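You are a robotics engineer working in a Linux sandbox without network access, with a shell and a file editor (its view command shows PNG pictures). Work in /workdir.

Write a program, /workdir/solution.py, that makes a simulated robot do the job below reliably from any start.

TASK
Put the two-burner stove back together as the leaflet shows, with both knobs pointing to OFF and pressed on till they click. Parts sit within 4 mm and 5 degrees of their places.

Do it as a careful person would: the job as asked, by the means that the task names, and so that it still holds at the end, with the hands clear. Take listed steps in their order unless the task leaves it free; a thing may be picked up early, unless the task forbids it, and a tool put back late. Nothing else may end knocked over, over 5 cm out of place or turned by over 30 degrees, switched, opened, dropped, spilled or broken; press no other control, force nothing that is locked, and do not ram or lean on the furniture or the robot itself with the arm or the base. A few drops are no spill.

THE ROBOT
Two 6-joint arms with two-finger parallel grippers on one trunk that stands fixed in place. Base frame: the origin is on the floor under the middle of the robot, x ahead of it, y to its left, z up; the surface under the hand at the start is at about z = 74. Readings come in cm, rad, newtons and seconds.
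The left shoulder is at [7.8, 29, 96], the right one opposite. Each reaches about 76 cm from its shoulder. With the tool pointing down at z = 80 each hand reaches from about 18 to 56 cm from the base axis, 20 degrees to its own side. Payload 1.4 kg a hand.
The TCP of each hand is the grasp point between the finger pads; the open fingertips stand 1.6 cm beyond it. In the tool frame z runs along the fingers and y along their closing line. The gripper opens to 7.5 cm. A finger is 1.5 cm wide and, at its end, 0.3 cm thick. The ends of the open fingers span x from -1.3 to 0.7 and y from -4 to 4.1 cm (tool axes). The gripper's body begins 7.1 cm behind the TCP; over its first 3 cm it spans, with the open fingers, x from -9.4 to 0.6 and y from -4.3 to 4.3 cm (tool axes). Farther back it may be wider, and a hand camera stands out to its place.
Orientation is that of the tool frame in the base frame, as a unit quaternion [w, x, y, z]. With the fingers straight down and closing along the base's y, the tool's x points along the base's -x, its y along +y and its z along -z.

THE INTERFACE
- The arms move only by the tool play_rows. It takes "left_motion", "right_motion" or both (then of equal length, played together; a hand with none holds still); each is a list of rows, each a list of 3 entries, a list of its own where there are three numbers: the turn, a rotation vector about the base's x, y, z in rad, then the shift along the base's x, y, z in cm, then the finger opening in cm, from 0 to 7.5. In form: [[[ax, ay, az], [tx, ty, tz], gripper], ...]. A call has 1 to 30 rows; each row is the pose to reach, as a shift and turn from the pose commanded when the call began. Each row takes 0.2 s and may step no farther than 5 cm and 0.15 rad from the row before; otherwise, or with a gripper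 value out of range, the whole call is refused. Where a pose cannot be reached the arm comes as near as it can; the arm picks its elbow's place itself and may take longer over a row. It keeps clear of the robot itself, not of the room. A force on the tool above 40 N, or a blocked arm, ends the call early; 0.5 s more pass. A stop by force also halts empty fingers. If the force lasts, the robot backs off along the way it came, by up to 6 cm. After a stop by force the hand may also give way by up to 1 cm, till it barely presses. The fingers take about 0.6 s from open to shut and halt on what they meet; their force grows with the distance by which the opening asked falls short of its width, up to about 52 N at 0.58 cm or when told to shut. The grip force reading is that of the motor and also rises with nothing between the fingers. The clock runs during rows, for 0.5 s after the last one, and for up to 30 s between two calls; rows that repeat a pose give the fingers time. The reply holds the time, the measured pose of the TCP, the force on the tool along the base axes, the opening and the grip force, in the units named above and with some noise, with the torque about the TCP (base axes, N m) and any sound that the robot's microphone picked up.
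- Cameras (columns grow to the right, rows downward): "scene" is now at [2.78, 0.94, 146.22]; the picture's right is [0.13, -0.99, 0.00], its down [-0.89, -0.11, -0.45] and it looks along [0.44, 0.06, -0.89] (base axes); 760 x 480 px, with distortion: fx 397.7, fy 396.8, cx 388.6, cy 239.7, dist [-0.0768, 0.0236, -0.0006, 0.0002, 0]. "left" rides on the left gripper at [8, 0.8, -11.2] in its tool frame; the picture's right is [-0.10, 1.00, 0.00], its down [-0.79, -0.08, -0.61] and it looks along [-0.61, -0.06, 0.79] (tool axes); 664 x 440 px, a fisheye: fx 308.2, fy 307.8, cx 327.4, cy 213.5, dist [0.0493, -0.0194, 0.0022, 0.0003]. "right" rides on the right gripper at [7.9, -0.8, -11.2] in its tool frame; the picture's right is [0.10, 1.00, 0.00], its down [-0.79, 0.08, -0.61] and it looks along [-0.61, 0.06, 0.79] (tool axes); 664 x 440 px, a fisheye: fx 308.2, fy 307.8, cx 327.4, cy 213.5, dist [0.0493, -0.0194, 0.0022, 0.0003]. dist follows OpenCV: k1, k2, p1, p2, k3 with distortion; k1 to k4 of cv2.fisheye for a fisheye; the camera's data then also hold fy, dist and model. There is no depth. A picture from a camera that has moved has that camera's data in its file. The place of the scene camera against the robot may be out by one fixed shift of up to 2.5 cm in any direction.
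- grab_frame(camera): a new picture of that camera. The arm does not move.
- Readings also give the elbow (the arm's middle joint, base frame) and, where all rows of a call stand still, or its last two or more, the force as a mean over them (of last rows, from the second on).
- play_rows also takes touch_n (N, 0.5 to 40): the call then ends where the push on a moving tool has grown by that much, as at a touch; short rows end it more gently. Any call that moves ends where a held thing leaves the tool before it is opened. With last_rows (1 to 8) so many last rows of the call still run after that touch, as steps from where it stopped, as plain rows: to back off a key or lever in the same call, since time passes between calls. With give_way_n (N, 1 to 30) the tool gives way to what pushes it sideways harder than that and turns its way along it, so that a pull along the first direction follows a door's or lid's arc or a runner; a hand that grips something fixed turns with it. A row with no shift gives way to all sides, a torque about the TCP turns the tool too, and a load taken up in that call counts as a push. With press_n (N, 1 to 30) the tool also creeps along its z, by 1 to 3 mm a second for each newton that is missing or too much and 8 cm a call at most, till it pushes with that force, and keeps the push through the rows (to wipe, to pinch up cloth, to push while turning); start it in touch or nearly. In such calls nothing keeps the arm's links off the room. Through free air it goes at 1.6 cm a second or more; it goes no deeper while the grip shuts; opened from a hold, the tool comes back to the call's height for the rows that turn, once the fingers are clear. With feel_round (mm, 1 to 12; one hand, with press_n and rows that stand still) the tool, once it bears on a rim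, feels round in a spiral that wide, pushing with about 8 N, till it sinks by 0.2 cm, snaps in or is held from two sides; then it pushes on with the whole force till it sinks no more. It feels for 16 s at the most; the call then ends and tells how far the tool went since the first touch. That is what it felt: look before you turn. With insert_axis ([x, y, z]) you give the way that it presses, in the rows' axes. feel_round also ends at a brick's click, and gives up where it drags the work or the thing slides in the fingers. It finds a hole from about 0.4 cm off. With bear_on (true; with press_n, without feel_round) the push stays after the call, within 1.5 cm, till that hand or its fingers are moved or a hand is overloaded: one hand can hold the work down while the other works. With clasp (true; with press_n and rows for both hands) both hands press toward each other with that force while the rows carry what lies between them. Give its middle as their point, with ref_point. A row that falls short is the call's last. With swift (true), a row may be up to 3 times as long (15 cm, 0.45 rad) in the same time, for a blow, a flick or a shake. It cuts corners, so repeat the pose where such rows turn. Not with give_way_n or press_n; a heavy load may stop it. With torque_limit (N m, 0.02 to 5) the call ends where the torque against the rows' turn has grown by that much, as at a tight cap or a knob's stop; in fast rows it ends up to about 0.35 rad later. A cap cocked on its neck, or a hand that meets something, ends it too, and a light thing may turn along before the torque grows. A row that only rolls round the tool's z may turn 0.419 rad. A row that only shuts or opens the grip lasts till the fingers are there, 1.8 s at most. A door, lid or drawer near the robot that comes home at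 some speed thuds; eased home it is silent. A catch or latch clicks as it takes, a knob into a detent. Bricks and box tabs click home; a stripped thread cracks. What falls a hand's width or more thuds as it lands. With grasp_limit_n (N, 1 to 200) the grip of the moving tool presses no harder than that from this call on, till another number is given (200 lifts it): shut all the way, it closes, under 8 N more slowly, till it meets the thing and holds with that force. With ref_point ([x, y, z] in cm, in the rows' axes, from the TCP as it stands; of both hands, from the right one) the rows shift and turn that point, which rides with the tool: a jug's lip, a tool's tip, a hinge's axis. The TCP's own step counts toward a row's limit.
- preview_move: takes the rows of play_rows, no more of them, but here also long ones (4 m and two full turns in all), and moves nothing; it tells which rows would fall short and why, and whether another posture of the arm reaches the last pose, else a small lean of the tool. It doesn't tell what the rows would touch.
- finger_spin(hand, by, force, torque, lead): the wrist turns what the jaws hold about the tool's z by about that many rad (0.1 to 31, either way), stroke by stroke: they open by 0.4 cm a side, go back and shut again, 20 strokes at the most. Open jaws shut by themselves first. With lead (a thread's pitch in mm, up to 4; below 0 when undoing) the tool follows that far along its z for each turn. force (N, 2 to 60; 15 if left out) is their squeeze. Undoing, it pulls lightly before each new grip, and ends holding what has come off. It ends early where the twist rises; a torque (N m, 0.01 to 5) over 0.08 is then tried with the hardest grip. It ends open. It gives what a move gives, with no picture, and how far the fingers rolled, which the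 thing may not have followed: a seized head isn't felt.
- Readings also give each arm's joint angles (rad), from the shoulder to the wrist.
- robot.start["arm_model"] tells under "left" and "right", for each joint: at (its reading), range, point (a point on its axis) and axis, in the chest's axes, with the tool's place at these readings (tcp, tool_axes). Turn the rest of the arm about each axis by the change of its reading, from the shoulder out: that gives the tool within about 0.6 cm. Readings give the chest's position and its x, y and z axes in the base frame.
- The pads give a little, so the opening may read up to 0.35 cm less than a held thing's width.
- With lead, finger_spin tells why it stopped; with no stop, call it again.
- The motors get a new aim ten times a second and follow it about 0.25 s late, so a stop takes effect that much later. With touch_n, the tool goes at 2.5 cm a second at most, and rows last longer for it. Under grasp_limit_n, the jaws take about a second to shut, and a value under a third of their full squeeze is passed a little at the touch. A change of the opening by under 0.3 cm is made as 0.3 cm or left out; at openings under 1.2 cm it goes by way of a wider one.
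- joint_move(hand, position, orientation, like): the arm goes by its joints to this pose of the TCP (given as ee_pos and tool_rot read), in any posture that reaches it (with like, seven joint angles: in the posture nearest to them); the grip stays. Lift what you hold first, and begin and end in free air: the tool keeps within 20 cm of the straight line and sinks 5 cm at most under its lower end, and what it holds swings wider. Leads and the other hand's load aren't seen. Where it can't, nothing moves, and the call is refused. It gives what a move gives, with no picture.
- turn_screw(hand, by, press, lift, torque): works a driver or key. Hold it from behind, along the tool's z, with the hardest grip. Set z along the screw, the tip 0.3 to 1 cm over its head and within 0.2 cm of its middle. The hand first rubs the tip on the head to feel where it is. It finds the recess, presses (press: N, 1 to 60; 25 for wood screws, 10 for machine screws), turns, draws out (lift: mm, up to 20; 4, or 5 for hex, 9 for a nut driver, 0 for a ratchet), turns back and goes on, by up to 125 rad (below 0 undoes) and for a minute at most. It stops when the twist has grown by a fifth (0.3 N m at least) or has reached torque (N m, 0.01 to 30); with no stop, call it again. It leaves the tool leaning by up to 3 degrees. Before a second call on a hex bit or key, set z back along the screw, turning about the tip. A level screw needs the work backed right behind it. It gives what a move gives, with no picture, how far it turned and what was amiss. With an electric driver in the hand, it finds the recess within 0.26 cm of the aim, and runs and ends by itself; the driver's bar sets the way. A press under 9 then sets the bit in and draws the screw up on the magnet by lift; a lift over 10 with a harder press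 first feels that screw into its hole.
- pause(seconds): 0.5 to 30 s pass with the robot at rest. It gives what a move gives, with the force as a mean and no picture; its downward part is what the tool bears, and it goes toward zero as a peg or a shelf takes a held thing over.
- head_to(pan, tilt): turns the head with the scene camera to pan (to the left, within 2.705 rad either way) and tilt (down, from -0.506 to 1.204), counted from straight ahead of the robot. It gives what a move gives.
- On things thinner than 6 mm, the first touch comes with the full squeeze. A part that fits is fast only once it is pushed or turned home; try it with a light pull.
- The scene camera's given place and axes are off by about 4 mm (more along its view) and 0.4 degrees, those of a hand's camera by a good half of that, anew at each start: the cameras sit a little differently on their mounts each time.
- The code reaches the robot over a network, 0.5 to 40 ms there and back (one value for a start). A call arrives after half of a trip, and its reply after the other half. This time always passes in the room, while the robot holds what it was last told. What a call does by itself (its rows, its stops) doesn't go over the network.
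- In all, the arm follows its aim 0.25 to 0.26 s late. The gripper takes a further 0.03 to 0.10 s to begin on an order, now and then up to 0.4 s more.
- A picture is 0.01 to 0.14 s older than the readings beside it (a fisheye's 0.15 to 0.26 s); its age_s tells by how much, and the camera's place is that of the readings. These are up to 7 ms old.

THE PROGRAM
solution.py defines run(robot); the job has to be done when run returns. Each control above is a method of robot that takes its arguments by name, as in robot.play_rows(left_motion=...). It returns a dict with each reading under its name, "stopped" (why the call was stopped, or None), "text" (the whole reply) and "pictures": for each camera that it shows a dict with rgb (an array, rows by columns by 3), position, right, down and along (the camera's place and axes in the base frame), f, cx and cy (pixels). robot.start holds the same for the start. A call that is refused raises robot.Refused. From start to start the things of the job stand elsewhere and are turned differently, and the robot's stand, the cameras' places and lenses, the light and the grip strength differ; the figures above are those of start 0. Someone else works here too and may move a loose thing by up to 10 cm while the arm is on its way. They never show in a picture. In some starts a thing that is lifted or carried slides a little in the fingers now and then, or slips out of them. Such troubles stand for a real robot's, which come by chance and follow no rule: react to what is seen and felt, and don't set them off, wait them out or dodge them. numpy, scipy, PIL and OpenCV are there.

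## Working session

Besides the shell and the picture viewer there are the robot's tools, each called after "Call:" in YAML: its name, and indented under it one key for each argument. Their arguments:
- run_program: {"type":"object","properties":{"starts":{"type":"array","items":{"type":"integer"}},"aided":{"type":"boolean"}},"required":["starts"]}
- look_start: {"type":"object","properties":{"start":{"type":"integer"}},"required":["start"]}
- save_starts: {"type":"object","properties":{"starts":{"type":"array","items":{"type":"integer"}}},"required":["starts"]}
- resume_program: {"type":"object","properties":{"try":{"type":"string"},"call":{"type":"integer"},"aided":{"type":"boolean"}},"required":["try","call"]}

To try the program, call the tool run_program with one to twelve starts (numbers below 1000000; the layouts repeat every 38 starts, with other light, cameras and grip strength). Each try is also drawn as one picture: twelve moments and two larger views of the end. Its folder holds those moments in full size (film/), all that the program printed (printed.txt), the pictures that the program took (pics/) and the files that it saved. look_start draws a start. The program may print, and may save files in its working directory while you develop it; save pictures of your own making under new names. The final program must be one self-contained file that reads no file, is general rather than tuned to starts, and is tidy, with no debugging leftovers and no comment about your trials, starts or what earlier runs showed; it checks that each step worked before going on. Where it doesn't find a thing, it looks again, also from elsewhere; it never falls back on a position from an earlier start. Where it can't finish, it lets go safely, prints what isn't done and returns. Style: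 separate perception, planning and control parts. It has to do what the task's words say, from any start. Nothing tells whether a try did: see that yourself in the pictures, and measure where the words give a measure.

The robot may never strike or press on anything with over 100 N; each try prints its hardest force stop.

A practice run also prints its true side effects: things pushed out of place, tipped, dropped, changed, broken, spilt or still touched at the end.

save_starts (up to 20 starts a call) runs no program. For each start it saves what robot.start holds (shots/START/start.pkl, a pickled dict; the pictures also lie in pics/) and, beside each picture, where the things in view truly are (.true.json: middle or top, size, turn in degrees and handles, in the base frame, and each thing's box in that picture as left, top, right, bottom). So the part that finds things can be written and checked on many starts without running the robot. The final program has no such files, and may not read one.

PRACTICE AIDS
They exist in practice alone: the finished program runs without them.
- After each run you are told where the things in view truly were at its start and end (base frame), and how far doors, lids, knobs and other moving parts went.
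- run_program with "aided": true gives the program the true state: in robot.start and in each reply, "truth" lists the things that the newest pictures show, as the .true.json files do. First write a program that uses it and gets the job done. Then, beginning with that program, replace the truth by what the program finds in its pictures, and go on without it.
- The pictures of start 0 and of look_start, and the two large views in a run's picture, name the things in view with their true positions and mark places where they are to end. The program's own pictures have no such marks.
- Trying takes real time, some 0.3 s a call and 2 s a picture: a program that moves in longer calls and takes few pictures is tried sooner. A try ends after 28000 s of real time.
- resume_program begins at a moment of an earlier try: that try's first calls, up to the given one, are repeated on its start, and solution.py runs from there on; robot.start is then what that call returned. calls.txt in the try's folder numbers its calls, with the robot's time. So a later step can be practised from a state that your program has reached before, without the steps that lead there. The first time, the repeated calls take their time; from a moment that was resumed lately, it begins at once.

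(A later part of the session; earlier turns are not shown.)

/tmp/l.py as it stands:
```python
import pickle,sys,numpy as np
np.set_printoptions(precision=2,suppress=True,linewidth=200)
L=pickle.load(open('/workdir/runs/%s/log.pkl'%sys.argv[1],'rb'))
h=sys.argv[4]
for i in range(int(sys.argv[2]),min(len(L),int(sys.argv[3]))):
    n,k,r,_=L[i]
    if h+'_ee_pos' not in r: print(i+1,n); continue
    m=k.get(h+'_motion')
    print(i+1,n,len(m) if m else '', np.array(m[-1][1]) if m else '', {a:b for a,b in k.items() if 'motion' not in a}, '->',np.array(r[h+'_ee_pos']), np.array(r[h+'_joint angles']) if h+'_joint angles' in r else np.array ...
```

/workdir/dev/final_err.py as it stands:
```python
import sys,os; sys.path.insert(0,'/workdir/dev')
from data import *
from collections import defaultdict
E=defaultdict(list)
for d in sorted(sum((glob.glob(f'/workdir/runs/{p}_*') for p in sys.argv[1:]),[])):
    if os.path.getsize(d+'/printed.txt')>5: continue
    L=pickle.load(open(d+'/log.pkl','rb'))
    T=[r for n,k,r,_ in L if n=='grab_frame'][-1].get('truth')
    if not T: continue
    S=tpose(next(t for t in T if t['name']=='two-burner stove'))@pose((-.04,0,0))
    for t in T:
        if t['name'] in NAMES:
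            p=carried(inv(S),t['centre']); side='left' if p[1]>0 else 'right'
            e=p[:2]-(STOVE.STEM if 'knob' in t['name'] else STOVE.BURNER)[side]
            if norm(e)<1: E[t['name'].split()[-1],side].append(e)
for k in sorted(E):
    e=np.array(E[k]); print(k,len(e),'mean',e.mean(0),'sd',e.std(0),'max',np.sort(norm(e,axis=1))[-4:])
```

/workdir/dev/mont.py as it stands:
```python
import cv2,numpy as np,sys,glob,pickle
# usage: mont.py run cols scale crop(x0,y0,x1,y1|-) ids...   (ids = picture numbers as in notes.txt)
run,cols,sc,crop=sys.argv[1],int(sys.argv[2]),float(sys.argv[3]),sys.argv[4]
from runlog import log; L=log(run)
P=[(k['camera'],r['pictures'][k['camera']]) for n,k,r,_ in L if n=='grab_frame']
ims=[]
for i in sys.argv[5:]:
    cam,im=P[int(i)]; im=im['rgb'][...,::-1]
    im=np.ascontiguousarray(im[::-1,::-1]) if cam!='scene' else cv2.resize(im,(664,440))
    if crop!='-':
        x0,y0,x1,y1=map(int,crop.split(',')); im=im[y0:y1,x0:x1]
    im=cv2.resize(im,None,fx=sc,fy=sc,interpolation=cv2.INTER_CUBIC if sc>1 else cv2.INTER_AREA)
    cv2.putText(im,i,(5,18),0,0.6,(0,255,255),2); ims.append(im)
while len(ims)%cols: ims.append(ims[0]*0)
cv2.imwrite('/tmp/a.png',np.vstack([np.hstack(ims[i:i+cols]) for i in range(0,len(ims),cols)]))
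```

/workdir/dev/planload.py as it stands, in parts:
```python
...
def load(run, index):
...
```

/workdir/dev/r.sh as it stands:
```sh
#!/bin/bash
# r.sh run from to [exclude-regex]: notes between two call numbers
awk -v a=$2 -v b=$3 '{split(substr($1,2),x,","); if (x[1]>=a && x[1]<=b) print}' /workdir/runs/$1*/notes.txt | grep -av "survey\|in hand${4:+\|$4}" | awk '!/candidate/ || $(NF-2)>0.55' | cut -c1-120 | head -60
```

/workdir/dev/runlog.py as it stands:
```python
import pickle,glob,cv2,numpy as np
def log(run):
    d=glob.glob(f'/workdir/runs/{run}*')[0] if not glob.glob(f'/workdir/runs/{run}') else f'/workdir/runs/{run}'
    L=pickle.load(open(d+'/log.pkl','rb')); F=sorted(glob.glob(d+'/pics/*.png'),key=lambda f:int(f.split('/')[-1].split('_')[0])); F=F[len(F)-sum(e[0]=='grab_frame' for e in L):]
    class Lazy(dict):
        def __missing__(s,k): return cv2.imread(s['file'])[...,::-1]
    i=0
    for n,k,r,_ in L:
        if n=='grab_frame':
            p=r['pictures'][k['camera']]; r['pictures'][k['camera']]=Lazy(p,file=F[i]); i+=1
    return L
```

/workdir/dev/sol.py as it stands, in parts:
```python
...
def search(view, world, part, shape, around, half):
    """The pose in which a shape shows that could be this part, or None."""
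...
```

```bash
cd /workdir/dev; python final_err.py 032 | cut -c1-200; python mont.py 032_start162 3 0.62 - 17 18 19 20 2>&1 | tail -1; cat upto.py harness.py planload.py exp6.py
```

```text
('cap', 'left') 11 mean [-0.11  0.02] sd [0.17 0.09] max [0.24 0.28 0.29 0.48]
('cap', 'right') 11 mean [0.01 0.01] sd [0.13 0.08] max [0.13 0.17 0.23 0.31]
('cup', 'left') 11 mean [-0.02  0.01] sd [0.12 0.05] max [0.11 0.16 0.19 0.28]
('cup', 'right') 11 mean [0.03 0.  ] sd [0.09 0.04] max [0.11 0.11 0.12 0.19]
('knob', 'left') 11 mean [-0.02 -0.01] sd [0.04 0.05] max [0.03 0.1  0.12 0.15]
('knob', 'right') 11 mean [-0. -0.] sd [0.03 0.04] max [0.03 0.05 0.11 0.14]
('pan', 'left') 11 mean [0.05 0.08] sd [0.1  0.06] max [0.15 0.2  0.23 0.25]
('pan', 'right') 11 mean [ 0.03 -0.01] sd [0.11 0.12] max [0.17 0.19 0.2  0.31]
('ring', 'left') 11 mean [-0.1   0.04] sd [0.13 0.07] max [0.19 0.21 0.26 0.38]
('ring', 'right') 11 mean [0.04 0.  ] sd [0.11 0.05] max [0.12 0.19 0.21 0.23]
('support', 'left') 11 mean [0.02 0.01] sd [0.1  0.06] max [0.14 0.15 0.18 0.21]
('support', 'right') 11 mean [0.08 0.  ] sd [0.07 0.08] max [0.15 0.17 0.2  0.21]
"""upto.py run call: replay a try up to a call and pickle the world and calibrations as plain data."""
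import sys,pickle,types,os,numpy as np
from runlog import log
run,upto=sys.argv[1],int(sys.argv[2])
d=f'/workdir/runs/{run}'; L=log(run); m=types.ModuleType('m'); sys.modules['m']=m
exec(compile(open(d+'/solution.py').read(),'old','exec'),m.__dict__)
class R:
    i=0; Refused=RuntimeError
    start=pickle.load(open(f"/workdir/shots/{run.split('start')[1]}/start.pkl",'rb'))
    def __getattr__(s,n):
        def f(**k):
            if R.i>=upto or L[R.i][0]!=n: raise KeyboardInterrupt(f'stop at {R.i}')
            R.i+=1; return L[R.i-1][2]
        return f
job=m.Job(R()); S=[]
nl=m.Planner.next_leg
def next_leg(pl,part):
    w=pl.world
    S.append(dict(call=R.i,name=part.name,stove=w.stove.copy(),fixtures=[('TRAY' if s is m.TRAY else 'LEAFLET',p) for s,p in w.fixtures],parts={p.name:(None if p.pose is None else p.pose.copy(),p.seated) for p in w.parts},
      cal={h:(c.errors.copy(),c.covariance.copy(),c.sighted_at.copy()) for h,c in pl.calibrations.items()}))
    return nl(pl,part)
m.Planner.next_leg=next_leg
try: job.run()
except BaseException as e: print(repr(e))
pickle.dump(S,open(d+'/plans.pkl','wb'))

# ---------------- HARNESS ----------------
def restore(job, run_name, call):
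    S = pickle.load(open(f'/workdir/runs/{run_name}/plans.pkl', 'rb'))
    s = [x for x in S if x['call'] == call][0]
    w = job.world = World(s['stove']); w.fixtures = [(globals()[n], p) for n, p in s['fixtures']]
    for p in w.parts: p.pose, p.seated = s['parts'][p.name]; p.home = p.seated
    for h, arm in job.arms.items():
        c = arm.calibration; c.errors, c.covariance, c.sighted_at = s['cal'][h]
        arm.look(calibrate_mount=True)
    job.planner = Planner(w, {h: a.calibration for h, a in job.arms.items()})
    return {p.name: p for p in w.parts}

import pickle, numpy as np
import sol as m
def load(run, index):
    S=pickle.load(open(f'/workdir/runs/{run}/plans.pkl','rb'))
    s=S[index] if isinstance(index,int) else [x for x in S if x['call']==index[0]][0]
    w=m.World(s['stove']); w.fixtures=[(getattr(m,n),p) for n,p in s['fixtures']]
    for p in w.parts: p.pose,p.seated=s['parts'][p.name]
    cal={h:m.Calibration(h) for h in m.SIDE}
    for h,c in cal.items(): c.errors,c.covariance,c.sighted_at=s['cal'][h]
    return m.Planner(w,cal),[p for p in w.parts if p.name==s['name']][0]

def _run(robot):
    job = Job(robot)
    P = restore(job, '024_start45', 257); part = P['small burner cup']
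    part.pose, part.upset = None, True
    job.look_over_table()
    try:
        if part.pose is None: job.locate(part, np.array([54.0, 33.0, 88.0]))
        global ATTEMPTS; ATTEMPTS = 8
        job.install(part)
    finally: job.take_turn(None)
```

```bash
cd /workdir/dev; grep -nE "seat (large|left)|==|SETBACK|final" ../runs/032_start115/notes.txt | cut -c1-170 | head -70; ./r.sh 032_start115 345 400 | cut -c1-170
```

```text
21:[30,8] == left drip pan left final cost 1.70 tilt 56.00 w 0.40 0.00 yaws 90.00 31.31
45:[59,15]   seat left drip pan [-0.03 -0.01 -0.23  0.1   0.12 -0.02]
46:[59,15] == right drip pan right final cost 1.69 tilt 56.00 w 0.40 0.00 yaws -90.06 -43.69
70:[90,22] == large burner cup right rest cost 3.54 tilt 44.00 w 5.80 0.00 yaws 0.00 61.31
78:[101,24] SETBACK stopped in row 3 (right hand): the held thing left the tool; the commanded pose  0.00
91:[108,25] == large burner cup right rest cost 4.35 tilt 52.00 w 5.80 0.00 yaws 14.99 61.31
144:[133,30] == large burner cup left final cost 0.14 tilt 8.00 w 5.80 0.00 yaws -44.15 -28.69
192:[162,37]   seat large burner cup [ 1.14  1.5  -0.   -0.05  0.1  -0.02]
193:[162,37] == small burner cup left final cost 4.78 tilt 32.00 w 4.60 0.00 yaws -75.01 -43.69
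217:[191,44] == large flame ring left final cost 0.20 tilt 8.00 w 6.00 0.00 yaws 29.51 -28.69
240:[218,51]   seat large flame ring [ 0.9   1.31 -0.   -0.03  0.02 -0.01]
241:[218,51] == small flame ring right final cost 0.18 tilt 8.00 w 4.80 0.00 yaws -15.00 31.31
265:[250,58] == large burner cap right slide cost 0.01 tilt 0.00 w 1.30 0.00 yaws 0.11 0.11
271:[260,60] == large burner cap right final cost 1.68 tilt 27.00 w 6.20 0.00 yaws -59.89 46.31
275:[263,61] == large burner cap right final cost 2.35 tilt 27.00 w 6.20 0.00 yaws -59.89 46.31
301:[299,69]   seat large burner cap [-0.4  -0.02 -0.01  0.07  0.01  0.  ]
302:[299,69] == small burner cap left final cost 2.33 tilt 32.00 w 5.00 0.00 yaws -60.00 -43.69
326:[331,76] == left pan support left final cost 0.24 tilt 8.00 w 0.45 0.00 yaws 1.67 1.31
358:[374,84] SETBACK stopped in row 7 (left hand): the force on the tool passed its limit at 40 N (th 0.48
366:[391,85] == left pan support left final cost 0.42 tilt 0.00 w 0.45 0.00 yaws 1.19 -88.69
389:[419,92]   seat left pan support [-0.08 -0.01 -0.33 -0.03 -0.05  0.02]
390:[419,92] == right pan support right final cost 0.48 tilt 15.00 w 0.45 0.00 yaws 0.46 1.31
414:[451,99] == left knob left final cost 3.16 tilt 0.00 w 1.06 0.00 yaws 93.82 1.31
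441:[486,107]   seat left knob [ 0.46 -0.26  1.28 -0.01  0.02  0.  ]
442:[486,107] == right knob right final cost 3.21 tilt 0.00 w 1.06 0.00 yaws -117.50 1.31
445:[491,108] == right knob right final cost 2.97 tilt 0.00 w 1.06 0.00 yaws -101.43 1.31
471:[524,116]   final left drip pan 0.84 0.73 [ 0.39 -0.31  0.    0.01  0.03  0.  ]
472:[524,116]   final right drip pan 0.79 0.78 [-0.22 -0.28 -0.    0.03 -0.02  0.  ]
473:[524,116]   final large burner cap 0.61 0.59 [ 0.13 -0.53  0.01  0.09  0.21  0.  ]
474:[524,116]   final small burner cap 0.78 0.87 [ 0.23  0.49  0.02 -0.08  0.04 -0.  ]
475:[524,116]   final left pan support 0.82 0.97 [ 0.08  0.2   0.06 -0.02 -0.01 -0.  ]
476:[524,116]   final right pan support 0.82 0.98 [ 0.16  0.    0.18 -0.01  0.01 -0.  ]
477:[524,116]   final left knob 0.82 1.00 [-0.13  0.01  0.44 -0.02 -0.01 -0.  ]
478:[524,116]   final right knob 0.79 1.00 [-0.18 -0.12  0.37 -0.02 -0.   -0.  ]
[347,80]       T pan support [38.1, 9.3, 90.0] 1
[347,80]   follow Support [-0.45 -0.38  0.03  0.04 -0.02 -0.47] 0.24 0.70
[347,80]   stove [ 0.04  0.06  0.09 -0.05 -0.02 -0.03] 0.73 0.59
[355,81]       T large burner cup [45.3, 9.9, 82.8] 52
[355,81]       T large flame ring [46.5, 9.9, 83.5] 52
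[355,81]       T large burner cap [47.2, 10.0, 83.9] 52
[355,81]       T pan support [40.7, 9.0, 84.0] 9
[355,81]   follow Support [-0.23 -2.98 -0.62 -0.18 -0.01  0.59] 0.27 0.68
[355,81]   stove [-0.09 -0.29  0.22  0.41  0.1   0.25] 0.59 0.49
[355,81]   servo [-0.    4.65 -0.64 -2.76  0.16  0.18]
[362,82]       T pan support [39.1, 8.9, 84.8] 14
[362,82]   follow Support [  0.27 -11.67   0.23   1.16   0.15   1.32] 0.30 0.63
[362,82]   stove [ 0.02 -0.02  0.02  0.05  0.04  0.02] 0.14 0.52
[362,82]   servo [ 0.21  0.69 -0.75 -0.24  0.02 -0.18]
[369,83]   follow Support [  0.46 -11.33   0.35   0.97   0.11   1.31] 0.29 0.64
[369,83]   stove [ 0.03 -0.02  0.01  0.04  0.04  0.02] 0.14 0.52
[369,83]   servo [ 0.04  0.91  0.04 -0.36  0.1  -0.09]
[370,83]    !! play_rows stopped in row 4 (left hand): the force on the tool changed by as much as was asked []
[372,84]   follow Support [ 0.49 -8.66  0.29  0.65  0.15  1.09] 0.29 0.65
[372,84]   stove [-0.04  0.01 -0.03 -0.19  0.    0.02] 0.65 0.54
[372,84]   down [-0.72 -3.05 -0.01  1.09 -0.33  2.  ] [-2.1, 2.6, 14.2]
[374,84]    !! play_rows stopped in row 7 (left hand): the force on the tool passed its limit at 40 N (the readings are 
[374,84] SETBACK stopped in row 7 (left hand): the force on the tool passed its limit at 40 N (th 0.48
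[391,85]       T large burner cap [44.3, 9.3, 83.6] 0
[391,85]       T pan support [49.4, 45.3, 77.0] 0
[391,85] scene 0.00 0.72 [ 0.   -0.12 -0.04 -0.08  0.01  0.01]
[391,85] == left pan support left final cost 0.42 tilt 0.00 w 0.45 0.00 yaws 1.19 -88.69
[394,86]   candidate left pan support Support [49.8  44.54 75.28] 0.88 0.80 0.47 0.88
[394,86]   seen [ 0.    0.   -0.11 -0.01  0.25 -0.07]
[397,87]   follow Support [ 0.46 -0.25  0.14  0.01  0.11 -0.01] 0.87 0.74
[397,87]   candidate left pan support Support [49.82 44.65 75.27] 0.87 0.74 0.53 0.87
[397,87]   seen [ 0.    0.    0.03 -0.    0.36 -0.08]
[399,87]   at it [ 0.   -0.09 -0.28 -0.04 -0.03 -0.02]
[400,87]   grip width 0.45 0.45
```

View /tmp/a.png

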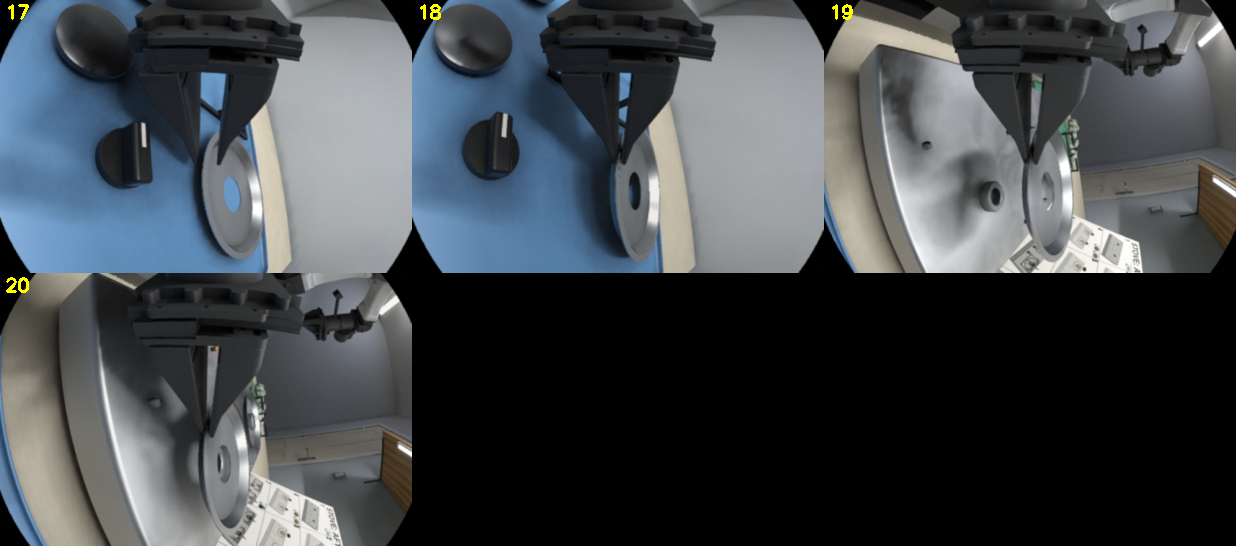

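```bash
cd /workdir/dev; ./r.sh 032_start115 330 348 | cut -c1-170; python /tmp/l.py 032_start115 331 392 left | cut -c1-200; python mont.py 032_start115 3 0.62 - 77 78 79 80 81 82 2>&1 | tail -1
```

```text
[331,76]   stove [ 0.    0.01  0.01 -0.04 -0.01  0.  ] 0.70 0.25
[331,76]   follow Cap [ 1.53  0.52  0.    0.11 -0.06  0.  ] 0.63 0.86
[331,76]   seat small burner cap [ 1.53  0.52  0.    0.11 -0.06  0.  ]
[331,76] == left pan support left final cost 0.24 tilt 8.00 w 0.45 0.00 yaws 1.67 1.31
[334,77]   candidate left pan support Support [56.5  44.66 75.22] 0.89 0.89 0.45 0.89
[334,77]   seen [ 0.    0.   -0.16  0.01  0.1  -0.13]
[337,78]   follow Support [ 0.32 -0.21 -0.04  0.01 -0.09  0.01] 0.87 0.79
[337,78]   seen [ 0.    0.   -0.21  0.02  0.01 -0.12]
[339,78]   at it [ 0.12 -0.25 -0.13  0.1  -0.07  0.28]
[340,78]   grip width 0.45 0.45
[343,79]       T pan support [49.6, 45.2, 79.2] 0
[343,79]   follow Support [-0.17 -0.65 -0.55  0.63  0.02 -0.21] 0.22 0.65
[347,80]       T pan support [38.1, 9.3, 90.0] 1
[347,80]   follow Support [-0.45 -0.38  0.03  0.04 -0.02 -0.47] 0.24 0.70
[347,80]   stove [ 0.04  0.06  0.09 -0.05 -0.02 -0.03] 0.73 0.59
332 play_rows 27 [ 7.23 60.58 -3.99] {} -> [51.84 45.83 86.55] [-0.33  0.94  0.    0.89  1.14  1.52 -0.27] [ 1.9 -0.2  1.3] 2.52
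333 pause   {'seconds': 0.5} -> [51.84 45.83 86.54] [-0.33  0.94  0.    0.89  1.14  1.52 -0.27] [0.4 0.1 0.4] 2.52
334 grab_frame
335 play_rows 7 [ 0.19 -0.18 -4.14] {} -> [51.76 45.67 82.37] [-0.33  0.98  0.    0.98  1.02  1.52 -0.27] [1.5 1.8 0.7] 2.52
336 pause   {'seconds': 0.5} -> [51.75 45.67 82.36] [-0.33  0.98  0.    0.98  1.02  1.52 -0.27] [ 1.3 -0.5  0.5] 2.52
337 grab_frame
338 play_rows 6 [ 0.    0.01 -0.04] {} -> [51.83 45.67 82.24] [-0.32  0.98  0.    0.99  1.02  1.52 -0.27] [4.  1.3 0.4] 2.52
339 play_rows 5 [-0.06  0.03 -2.07] {'touch_n': 12} -> [51.87 45.63 80.46] [-0.32  0.99  0.    1.04  0.95  1.52 -0.28] [0.8 0.6 0.8] 2.52
340 play_rows 1 [0. 0. 0.] {} -> [51.84 45.61 80.41] [-0.32  0.99  0.    1.04  0.94  1.52 -0.28] [1.5 0.3 2.5] 0.45
341 play_rows 3 [0. 0. 3.] {} -> [51.97 45.68 82.81] [-0.32  0.97  0.    0.98  1.02  1.52 -0.28] [-2.9  0.3 -4. ] 0.45
342 pause   {'seconds': 0.5} -> [51.99 45.66 82.83] [-0.32  0.97  0.    0.98  1.02  1.52 -0.28] [ 4.7  0.9 -3.1] 0.45
343 grab_frame
344 play_rows 30 [ -8.53 -32.08   9.81] {} -> [43.46 13.47 92.78] [0.39 0.56 0.   1.3  1.13 1.61 0.42] [ 4.7 -1.  -1.9] 0.45
345 play_rows 6 [-3.08 -4.71  0.77] {} -> [40.4   8.82 93.56] [0.52 0.53 0.   1.31 1.15 1.63 0.55] [ 2.3 -0.7 -3.5] 0.45
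346 pause   {'seconds': 0.5} -> [40.4   8.82 93.56] [0.52 0.53 0.   1.31 1.15 1.63 0.55] [ 2.7 -0.8 -2.5] 0.45
347 grab_frame
348 play_rows 7 [ 0.15 -0.15 -5.96] {} -> [40.33  8.8  88.78] [0.52 0.55 0.   1.48 0.96 1.63 0.55] [ 0.4  2.1 25.1] 0.48
349 play_rows 6 [-0.01 -0.04 -0.89] {} -> [40.5   8.71 88.3 ] [0.52 0.55 0.   1.49 0.94 1.62 0.55] [-1.4  4.5 31.2] 0.5
350 play_rows 6 [-0.11  0.03 -0.3 ] {} -> [40.22  8.8  88.1 ] [0.52 0.55 0.   1.5  0.94 1.62 0.55] [-1.1  2.4 26.2] 0.45
351 play_rows 6 [ 0.05 -0.02 -0.15] {} -> [40.38  8.82 87.93] [0.52 0.56 0.   1.49 0.95 1.62 0.56] [-0.7  3.3 30.5] 0.5
352 play_rows 6 [-0.03 -0.03 -0.07] {} -> [40.93  8.61 87.71] [0.52 0.56 0.   1.5  0.91 1.64 0.56] [ 0.2  0.3 10.3] 0.48
353 pause   {'seconds': 0.5} -> [42.2   8.44 87.06] [0.52 0.58 0.   1.5  0.85 1.67 0.56] [ 4.3  2.4 12.4] 0.45
354 pause   {'seconds': 0.5} -> [42.26  8.44 87.05] [0.52 0.58 0.   1.5  0.85 1.67 0.56] [3.5 1.5 9. ] 0.45
355 grab_frame
356 play_rows 6 [-0.63 -0.04 -0.2 ] {} -> [41.85  8.2  87.18] [0.53 0.56 0.   1.51 0.85 1.66 0.56] [ 4.1  0.  13.6] 0.48
357 play_rows 6 [-1.73  0.4   0.37] {} -> [40.22  8.58 87.63] [0.53 0.55 0.   1.52 0.92 1.64 0.58] [ 5.3 -0.3 18.4] 0.48
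358 play_rows 6 [-0.02  0.04 -0.04] {} -> [40.21  8.54 87.63] [0.53 0.55 0.   1.52 0.91 1.63 0.57] [ 5.4  0.  23.1] 0.48
359 play_rows 6 [ 0.    0.05 -0.03] {} -> [40.17  8.58 87.63] [0.53 0.55 0.   1.52 0.91 1.63 0.57] [ 4.3 -0.3 22.9] 0.48
360 play_rows 6 [ 0.    0.03 -0.03] {} -> [40.1   8.59 87.7 ] [0.53 0.55 0.   1.51 0.92 1.63 0.57] [ 5.9  1.1 23.6] 0.48
361 pause   {'seconds': 0.5} -> [40.1   8.59 87.69] [0.53 0.55 0.   1.51 0.92 1.63 0.57] [ 6.3  1.5 24. ] 0.48
362 grab_frame
363 play_rows 6 [ 0.    0.02 -0.06] {} -> [40.17  8.57 87.63] [0.53 0.56 0.   1.51 0.92 1.63 0.57] [ 2.9  1.9 23.4] 0.48
364 play_rows 6 [ 0.    0.07 -0.06] {} -> [40.17  8.57 87.59] [0.53 0.55 0.   1.52 0.92 1.63 0.56] [ 4.9  0.7 25.5] 0.48
365 play_rows 6 [ 0.    0.05 -0.02] {} -> [40.18  8.58 87.59] [0.53 0.55 0.   1.52 0.92 1.63 0.56] [ 5.5  0.  25. ] 0.48
366 play_rows 6 [ 0.    0.03 -0.01] {} -> [40.18  8.58 87.59] [0.53 0.55 0.   1.52 0.92 1.63 0.56] [ 5.1  0.4 25.3] 0.48
367 play_rows 6 [ 0.    0.03 -0.01] {} -> [40.2   8.57 87.58] [0.53 0.55 0.   1.51 0.92 1.63 0.56] [ 5.   0.  25.4] 0.48
368 pause   {'seconds': 0.5} -> [40.2   8.56 87.58] [0.53 0.55 0.   1.52 0.92 1.63 0.56] [ 5.   0.8 24.6] 0.48
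369 grab_frame
370 play_rows 4 [-0.    0.03 -1.91] {'touch_n': 12} -> [40.92  8.39 87.57] [0.53 0.55 0.   1.53 0.87 1.64 0.56] [-1.6  2.7 12.8] 0.48
371 pause   {'seconds': 0.5} -> [40.92  8.39 87.58] [0.53 0.55 0.   1.53 0.87 1.64 0.56] [-2.1  2.6 14.2] 0.48
372 grab_frame
373 play_rows 3 [0.   0.   2.25] {} -> [40.51  8.65 88.75] [0.53 0.55 0.   1.48 0.95 1.64 0.56] [-0.8  1.5 -3.9] 0.48
374 play_rows 7 [-3.21  1.04 -3.57] {} -> [38.78  8.85 88.05] [0.53 0.54 0.   1.52 0.97 1.6  0.52] [ 5.  -1.   4.5] 0.48
375 play_rows 3 [0. 0. 2.] {} -> [38.8   8.91 89.4 ] [0.53 0.54 0.   1.47 1.03 1.6  0.52] [ 0.  -0.7 -3.1] 0.48
376 play_rows 30 [12.6  31.14  2.1 ] {} -> [51.43 40.1  91.79] [-0.21  0.87  0.    0.82  1.3   1.55 -0.17] [-7.1 -2.4 -4.5] 0.45
377 play_rows 9 [ 0.38  5.64 -9.  ] {} -> [51.58 45.68 83.03] [-0.32  0.98  0.    0.97  1.05  1.53 -0.27] [-1.  -0.3  1.1] 0.48
378 play_rows 6 [-2.    0.58 -3.28] {} -> [49.62 46.09 79.93] [-0.33  1.01  0.    1.03  1.03  1.56 -0.32] [3.4 0.5 7.6] 0.45
379 play_rows 7 [ 1.91 -0.42  1.05] {} -> [51.46 45.83 80.73] [-0.32  0.99  0.    1.03  0.97  1.54 -0.29] [1.6 0.3 0.3] 0.45
380 play_rows 6 [ 0.18 -0.12  0.25] {} -> [51.71 45.78 80.87] [-0.32  0.99  0.    1.03  0.97  1.53 -0.28] [1.6 0.5 0.9] 0.45
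381 play_rows 6 [ 0.03 -0.07  0.14] {} -> [51.79 45.76 81.02] [-0.32  0.99  0.    1.02  0.97  1.53 -0.28] [-1.3 -0.4 -1.3] 0.45
382 play_rows 3 [-0.01 -0.06 -1.23] {'touch_n': 12} -> [51.63 45.74 79.98] [-0.32  1.    0.    1.05  0.94  1.52 -0.28] [0.8 0.5 2.2] 0.45
383 play_rows 1 [0. 0. 0.] {} -> [51.63 45.75 80.03] [-0.32  1.    0.    1.05  0.94  1.52 -0.28] [0.3 0.1 0.1] 1.85
384 play_rows 2 [0.   0.   2.15] {} -> [51.74 45.66 81.63] [-0.32  0.98  0.    1.01  0.99  1.52 -0.28] [ 2.9  0.9 -1.4] 1.85
385 play_rows 3 [0. 0. 3.] {} -> [51.72 45.64 84.58] [-0.32  0.96  0.    0.93  1.09  1.52 -0.28] [-0.8  0.2 -2.4] 1.85
386 play_rows 1 [0. 0. 0.] {} -> [51.59 45.65 84.76] [-0.32  0.95  0.    0.94  1.09  1.52 -0.28] [ 5.8  1.8 -0.3] 3.25
387 play_rows 2 [-0.35  0.01  1.97] {} -> [51.44 45.61 86.58] [-0.32  0.93  0.    0.91  1.14  1.52 -0.28] [ 1.  -0.3 -1.4] 3.25
388 play_rows 3 [0. 0. 3.] {} -> [51.41 45.71 89.9 ] [-0.33  0.93  0.    0.77  1.27  1.52 -0.28] [-6.6 -2.3 -0.2] 3.25
389 play_rows 24 [-38.51   2.45   8.81] {} -> [12.99 48.17 98.73] [-1.2  -0.13  0.    1.92  1.36  1.58  0.  ] [-0.2  1.6  1.1] 3.25
390 head_to   {'pan': 0.0, 'tilt': 1.0} -> [12.99 48.16 98.73] [-1.2  -0.13  0.    1.92  1.36  1.58  0.  ] [0.4 1.5 0.1] 3.25
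391 grab_frame
392 play_rows 20 [ 32.14  -2.65 -12.78] {} -> [45.04 45.5  85.96] [-0.35  0.79  0.    1.19  1.13  1.57 -0.3 ] [-5.2 -1.7  0. ] 2.46
```

View /tmp/a.png

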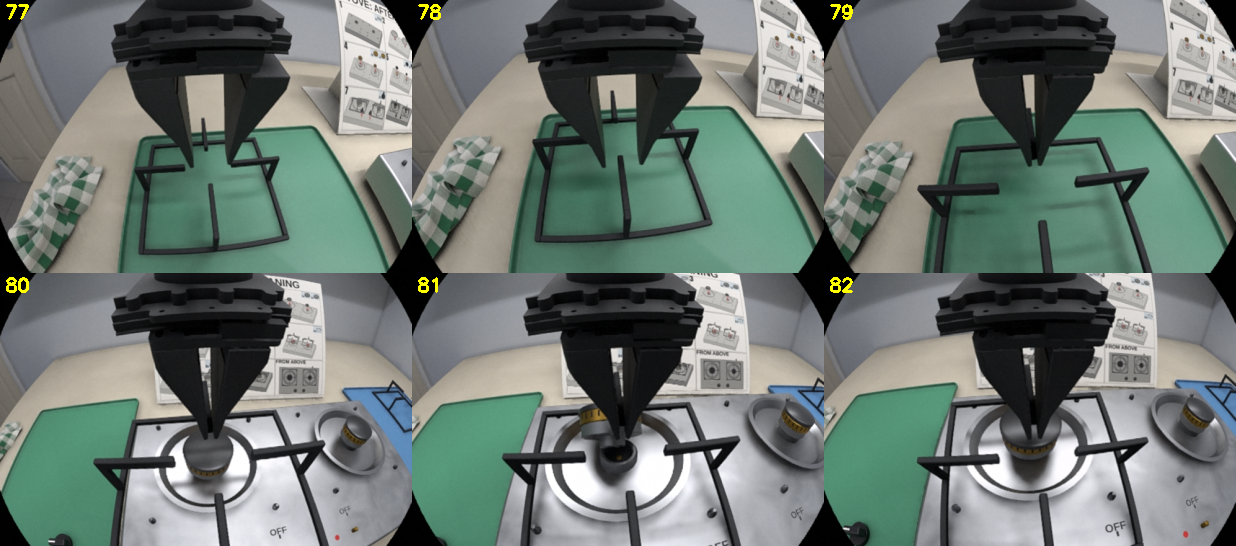

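```bash
cd /workdir/dev; cat > /tmp/q.py <<'EOF'
import glob,re,numpy as np,collections,pickle
st=collections.defaultdict(list); highs=[]
for f in sorted(glob.glob('/workdir/runs/0[23]*/notes.txt')):
    run=f.split('/')[3]
    if run[:3] not in ('023','024','026','032'): continue
    cur=None; held=False; first=False
    for l in open(f):
        m=re.search(r'== (.*?) (left|right) (final|rest|slide) cost ([\d.]+) tilt ([\d.]+) w ([\d.]+)',l)
        if m: cur=m.groups(); held=False
        if 'grip width' in l: held=True; first=True; n=0
        if 'SETBACK' in l: held=False
        m=re.search(r'follow (\w+) \[(.*)\] ([\d.]+) ([\d.]+)',l)
        if m and held and first:
            first=False
            st[m.group(1)+('*' if float(cur[5])<2 and m.group(1)=='Socket' else '')].append((float(m.group(3)),float(m.group(4)),run,l.split()[0],cur[0],cur[4]))
    L=pickle.load(open(f.replace('notes.txt','log.pkl'),'rb')); aim={}
    for i,(n,k,r,_) in enumerate(L):
        for h in ('left','right'):
            m=k.get(h+'_motion')
            if m:
                if r['stopped'] or 'out of reach' in r['text'] or h not in aim: aim[h]=np.array(r[h+'_ee_pos']); continue
                aim[h]=aim[h]+m[-1][1]
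                if len(k)==1 and len(m)>=6 and len(m)<=9 and abs(m[-1][1][2]-m[-2][1][2]+0.3)<0.25:
                    highs.append((r[h+'_ee_pos'][2]-aim[h][2],r[h+'_contact_force'][2],run,i+1))
for k,v in st.items():
    a=np.array([x[0] for x in v]); print(k,len(v),np.percentile(a,[0,2,5,10,50]).round(2))
    for x in sorted(v)[:5]: print('    ',*x)
a=np.array([x[:2] for x in highs]); print(len(a),np.percentile(a,[1,50,90,99,99.5],axis=0).round(2).T)
for x in sorted(highs,reverse=True)[:45]: print(round(x[0],2),*x[1:])
EOF
python /tmp/q.py
```

```text
Pan 99 [0.19 0.53 0.56 0.58 0.63]
     0.19 0.78 032_start156 [73,18] right drip pan 56.00
     0.38 0.74 026_start128 [73,18] right drip pan 56.00
     0.54 0.79 032_start156 [96,23] right drip pan 56.00
     0.55 0.81 032_start162 [74,18] right drip pan 56.00
     0.56 0.78 023_start41 [74,18] right drip pan 56.00
Socket 229 [0.48 0.53 0.56 0.6  0.68]
     0.48 0.68 023_start46 [159,37] small burner cup 44.00
     0.53 0.7 032_start115 [121,28] large burner cup 52.00
     0.53 0.72 026_start115 [103,25] large burner cup 44.00
     0.53 0.77 024_start45 [104,25] large burner cup 21.00
     0.53 0.77 032_start166 [103,25] large burner cup 21.00
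Cap 119 [0.47 0.52 0.58 0.62 0.75]
     0.47 0.67 024_start98 [274,66] large burner cap 36.00
     0.5 0.66 026_start115 [306,72] small burner cap 32.00
     0.51 0.68 032_start168 [339,78] large burner cap 36.00
     0.53 0.69 024_start79 [278,66] small burner cap 8.00
     0.56 0.67 032_start115 [314,72] small burner cap 32.00
Support 95 [0.22 0.78 0.8  0.82 0.85]
     0.22 0.65 032_start115 [343,79] left pan support 8.00
     0.77 0.81 023_start43 [323,77] left pan support 32.00
     0.78 0.76 026_start128 [362,88] left pan support 27.00
     0.78 0.78 032_start168 [427,98] left pan support 27.00
     0.79 0.72 024_start91 [377,85] left pan support 15.00
Knob 114 [0.65 0.71 0.75 0.8  0.88]
     0.65 0.6 032_start158 [483,111] right knob 8.00
     0.7 0.62 023_start43 [390,92] left knob 0.00
     0.7 0.62 024_start76 [386,93] right knob 0.00
     0.73 0.61 023_start44 [489,112] right knob 0.00
     0.75 0.6 023_start45 [467,107] right knob 0.00
Socket* 16 [0.3  0.42 0.59 0.7  0.72]
     0.3 0.73 032_start156 [129,30] large burner cup 45.00
     0.69 0.78 032_start130 [152,33] large burner cup 45.00
     0.7 0.65 023_start43 [103,25] large burner cup 45.00
     0.7 0.7 032_start160 [106,25] large burner cup 45.00
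     0.71 0.66 026_start130 [111,27] large burner cup 45.00
3468 [[-0.91  0.05  0.22  0.37  0.97]
 [-2.3   0.8   1.8   2.9  10.13]]
1.82 11.5 032_start162 91
1.56 9.8 032_start162 90
1.52 26.2 032_start115 350
1.5 30.5 032_start115 351
1.41 31.2 032_start115 349
1.35 10.3 032_start115 352
1.32 25.4 032_start115 367
1.32 25.3 032_start115 366
1.3 25.0 032_start115 365
1.28 25.5 032_start115 364
1.28 23.6 032_start115 360
1.26 23.4 032_start115 363
1.17 22.9 032_start115 359
1.14 23.1 032_start115 358
1.1 18.4 032_start115 357
1.06 7.6 032_start162 89
1.02 13.6 032_start115 356
1.0 25.1 032_start115 348
0.89 12.0 023_start51 77
0.88 11.4 023_start51 76
0.75 4.2 032_start162 88
0.62 6.1 023_start51 75
0.53 8.9 023_start45 77
0.49 5.9 023_start45 71
0.43 0.8 023_start47 308
0.43 1.5 032_start166 349
0.42 0.5 024_start90 182
0.41 1.1 026_start122 228
0.4 0.8 032_start166 125
0.39 9.7 023_start45 76
0.39 1.7 032_start166 121
0.38 2.8 023_start45 89
0.38 1.7 023_start45 394
0.38 2.1 023_start54 131
0.37 5.6 023_start45 72
0.36 2.2 024_start45 68
0.36 1.9 023_start47 140
0.36 1.2 026_start78 129
0.35 0.8 032_start166 179
0.35 0.8 023_start47 213
0.35 2.0 026_start130 103
0.34 1.2 026_start119 181
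0.34 1.4 026_start122 101
0.34 1.0 032_start166 353
0.34 1.7 023_start44 124
```

```bash
cd /workdir/dev; ./r.sh 026_start128 68 100 | cut -c1-150; echo; ./r.sh 032_start156 68 76| cut -c1-150;  ./r.sh 032_start156 120 150| cut -c1-150; echo; ./r.sh 023_start51 66 84 | cut -c1-150; cat > /tmp/q2.py <<'EOF'
import glob,re,numpy as np,collections,pickle
TH={'Pan':.45,'Support':.6,'Knob':.5,'Cap':.5,'Socket':.45}
tot=0
for f in sorted(glob.glob('/workdir/runs/0[23]*/notes.txt')):
    run=f.split('/')[3]
    if run[:3] not in ('023','024','026','032'): continue
    held=False; ls=open(f).read().split('\n')
    for i,l in enumerate(ls):
        m=re.search(r'== (.*?) (left|right) (final|rest|slide) cost ([\d.]+) tilt ([\d.]+) w ([\d.]+)',l)
        if m: cur=m.groups(); held=False
        if 'grip width' in l: held=True
        if 'SETBACK' in l: held=False
        m=re.search(r'follow (\w+) \[(.*)\] ([\d.]+) ([\d.]+)',l)
        if m and held and 'stove' in ls[i+1][:22]:
            tot+=1
            if float(m.group(3))<=TH[m.group(1)] or float(m.group(4))<=.3: print(run,l.split()[0],cur[0],cur[2],cur[4],m.group(3),m.group(4))
print(tot)
EOF
python /tmp/q2.py
```

```text
[69,17]    !! play_rows stopped in row 6 (right hand): the force on the tool changed by as much as was asked []
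[69,17]   at it [ 0.58  0.19 -0.51 -0.38 -0.32  0.39]
[70,17]   grip width 0.44 0.40
[73,18]       T drip pan [38.6, -42.2, 77.5] 5
[73,18]   follow Pan [-0.11  5.52  0.48 -0.37 -0.06 -0.53] 0.38 0.74
[77,19]       T drip pan [47.2, -5.1, 87.5] 5
[77,19]   follow Pan [-4.15  3.02  0.23 -0.16 -0.38 -0.65] 0.39 0.74
[77,19]   stove [ 0.28  0.01  0.04 -0.07 -0.19  0.2 ] 0.70 0.31
[81,20]       T drip pan [47.3, -4.7, 81.8] 6
[81,20]   follow Pan [-3.89  3.1   1.03 -0.29 -0.09 -0.64] 0.34 0.75
[81,20]   stove [ 0.11 -0.04 -0.13  0.08 -0.01  0.03] 0.54 0.63
[81,20]   servo [-0.26 -0.42  0.42 -0.11 -0.03 -0.17]
[82,20]    !! play_rows stopped in row 5 (right hand): the force on the tool changed by as much as was asked []
[84,21]   follow Pan [-1.92  3.26 -0.2  -0.05 -0.09 -0.64] 0.36 0.74
[84,21]   stove [ 0.01  0.02 -0.07  0.05  0.    0.01] 0.50 0.47
[84,21]   down [ 4.06  1.28 -0.75  0.1   0.13  1.95] [1.8, -3.3, 1.7]
[89,22]       T drip pan [46.9, -4.9, 81.4] 6
[89,22]   follow Pan [-3.53  3.15  1.26 -0.35 -0.25 -0.63] 0.34 0.75
[89,22]   stove [ 0.01  0.01  0.01 -0.04 -0.02  0.01] 0.54 0.66
[89,22]   servo [ 0.66  0.14 -0.13  0.11  0.05  0.29]
[92,23]   follow Pan [-1.61  3.89 -1.76  0.21  0.13 -0.64] 0.53 0.74
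[92,23]   stove [ 0.18 -0.02 -0.08  0.05 -0.01  0.1 ] 0.46 0.68
[92,23]   down [ 1.04  4.27 -1.83 -0.    0.19  0.49] [-1.9, -6.8, 7.4]
[98,24]       T drip pan [46.8, -4.8, 80.8] 0
[98,24]   stove [-0.16  0.11  0.17 -0.12 -0.07 -0.14] 0.58 0.76
[98,24]   follow Pan [ 0.11 -0.07  0.04  0.01  0.17  0.01] 0.63 0.84
[98,24]   seat right drip pan [ 0.11 -0.07  0.04  0.01  0.17  0.01]
[98,24] == large burner cup right rest cost 2.21 tilt 15.00 w 5.80 0.00 yaws -30.03 44.91

[69,17]   at it [-0.14 -0.02  0.02 -0.1  -0.09  0.2 ]
[70,17]   grip width 0.42 0.40
[73,18]       T drip pan [35.4, -54.1, 76.5] 15
[73,18]   follow Pan [ 9.43 -2.16  0.04  0.1   0.33 -1.33] 0.19 0.78
[74,18]    !! play_rows stopped in row 28 (right hand): the held thing left the tool []
[74,18] SETBACK stopped in row 28 (right hand): the held thing left the tool; the commanded pose 0.00
[123,29]   follow Socket [-0.57  0.33 -0.    0.08  0.16  0.02] 0.71 0.83
[123,29]   seen [ 0.    0.    0.    0.62 -0.3  -0.53]
[125,29]   at it [-0.    0.25  0.02 -0.05 -0.04 -0.1 ]
[126,29]   grip width 0.66 1.18
[129,30]       T large burner cup [74.5, -33.5, 78.6] 46
[129,30]   follow Socket [ -3.54 -18.45  -3.12   0.33  -0.5    1.1 ] 0.30 0.73
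[133,31]       T large burner cup [34.6, 8.5, 89.4] 45
[133,31]   follow Socket [17.06  8.24 -1.41 -0.01  0.49  1.17] 0.30 0.76
[133,31]   stove [-0.16  0.05  0.14 -0.16 -0.05 -0.05] 0.70 0.28
[142,32]       T large burner cup [34.8, 8.9, 81.2] 0
[142,32]   stove [-0.17 -0.01 -0.   -0.03  0.03 -0.05] 0.71 0.18
[142,32]   candidate large burner cup Socket [34.18  8.62 81.24] 0.63 0.95 1.35 0.00
[142,32] == large burner cup left final cost 1.00 tilt 15.00 w 5.80 0.00 yaws -30.00 -15.04
[147,33]   candidate large burner cup Socket [34.1   7.94 81.61] 0.76 1.00 2.06 0.00
[147,33]   seen [ 0.    0.    0.   -0.08 -0.67  0.37]

[68,17]   candidate right drip pan [ 33.81 -45.82  74.79] 0.70 0.90 0.91
[68,17]   seen [ 0.    0.   -0.   -0.7  -0.31 -0.06]
[71,18]       T drip pan [30.7, -44.0, 75.0] 0
[71,18]   follow Pan [-1.51 -0.08  0.01 -0.2  -0.11  0.48] 0.21 0.86
[71,18]   candidate right drip pan [ 31.9  -43.43  74.78] 0.69 0.77 0.88
[71,18]   seen [ 0.    0.    0.   -2.6   2.08 -0.06]
[71,18] == right drip pan right final cost 2.19 tilt 56.00 w 0.40 0.00 yaws -105.04 -30.27
[74,19]   candidate right drip pan [ 31.96 -43.43  74.71] 0.71 0.87 0.76
[74,19]   seen [ 0.    0.    0.    0.06 -0.   -0.07]
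[79,20]   follow Pan [-0.83  1.3  -0.76 -0.48 -0.36 -0.23] 0.64 0.89
[79,20]   seen [ 0.    0.   -0.   -0.42 -0.36 -0.3 ]
[80,20]    !! play_rows stopped in row 6 (right hand): the arm was blocked (forearm on something outside) []
[80,20] SETBACK stopped in row 6 (right hand): the arm was blocked (forearm on something outside 1.53
023_start23 [241,55] small flame ring final 8.00 0.39 0.77
023_start42 [233,55] small flame ring final 8.00 0.43 0.76
023_start42 [236,56] small flame ring final 8.00 0.44 0.78
023_start43 [47,12] left drip pan final 56.00 0.43 0.75
023_start43 [51,13] left drip pan final 56.00 0.44 0.75
023_start43 [54,14] left drip pan final 56.00 0.42 0.75
023_start43 [166,38] small burner cup final 36.00 0.40 0.71
023_start43 [278,66] large burner cap final 8.00 0.47 0.71
023_start45 [250,57] small flame ring final 8.00 0.43 0.78
023_start45 [323,73] large burner cap final 0.00 0.50 0.71
023_start45 [326,74] large burner cap final 0.00 0.48 0.70
023_start50 [108,26] large burner cup final 32.00 0.42 0.74
023_start7 [299,69] large burner cap final 0.00 0.46 0.71
023_start7 [302,70] large burner cap final 0.00 0.41 0.69
023_start7 [307,71] large burner cap final 0.00 0.41 0.69
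023_start7 [310,72] large burner cap final 0.00 0.45 0.71
024_start101 [392,93] small burner cap final 0.00 0.50 0.67
024_start76 [117,28] large burner cup final 36.00 0.44 0.74
024_start78 [193,47] small burner cup final 36.00 0.44 0.70
024_start98 [235,57] small flame ring final 8.00 0.36 0.77
026_start114 [278,69] small burner cap final 15.00 0.50 0.66
026_start115 [221,53] small flame ring final 8.00 0.36 0.78
026_start128 [77,19] right drip pan final 56.00 0.39 0.74
026_start128 [81,20] right drip pan final 56.00 0.34 0.75
026_start128 [84,21] right drip pan final 56.00 0.36 0.74
026_start128 [89,22] right drip pan final 56.00 0.34 0.75
026_start136 [221,53] small flame ring final 8.00 0.44 0.78
026_start45 [274,66] large burner cap final 0.00 0.48 0.70
026_start45 [289,70] large burner cap final 0.00 0.49 0.70
026_start45 [292,71] large burner cap final 0.00 0.47 0.70
026_start45 [306,75] large burner cap final 0.00 0.50 0.70
026_start45 [326,79] large burner cap final 0.00 0.50 0.71
032_start115 [242,56] small flame ring final 8.00 0.36 0.78
032_start115 [347,80] left pan support final 8.00 0.24 0.70
032_start115 [355,81] left pan support final 8.00 0.27 0.68
032_start115 [362,82] left pan support final 8.00 0.30 0.63
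032_start115 [369,83] left pan support final 8.00 0.29 0.64
032_start115 [372,84] left pan support final 8.00 0.29 0.65
032_start156 [133,31] large burner cup rest 45.00 0.30 0.76
032_start164 [110,28] large burner cup final 32.00 0.40 0.75
032_start164 [119,30] large burner cup final 32.00 0.45 0.76
032_start45 [228,54] small flame ring final 8.00 0.43 0.77
032_start45 [299,70] large burner cap final 0.00 0.50 0.72
032_start45 [310,73] large burner cap final 0.00 0.48 0.71
1986
```

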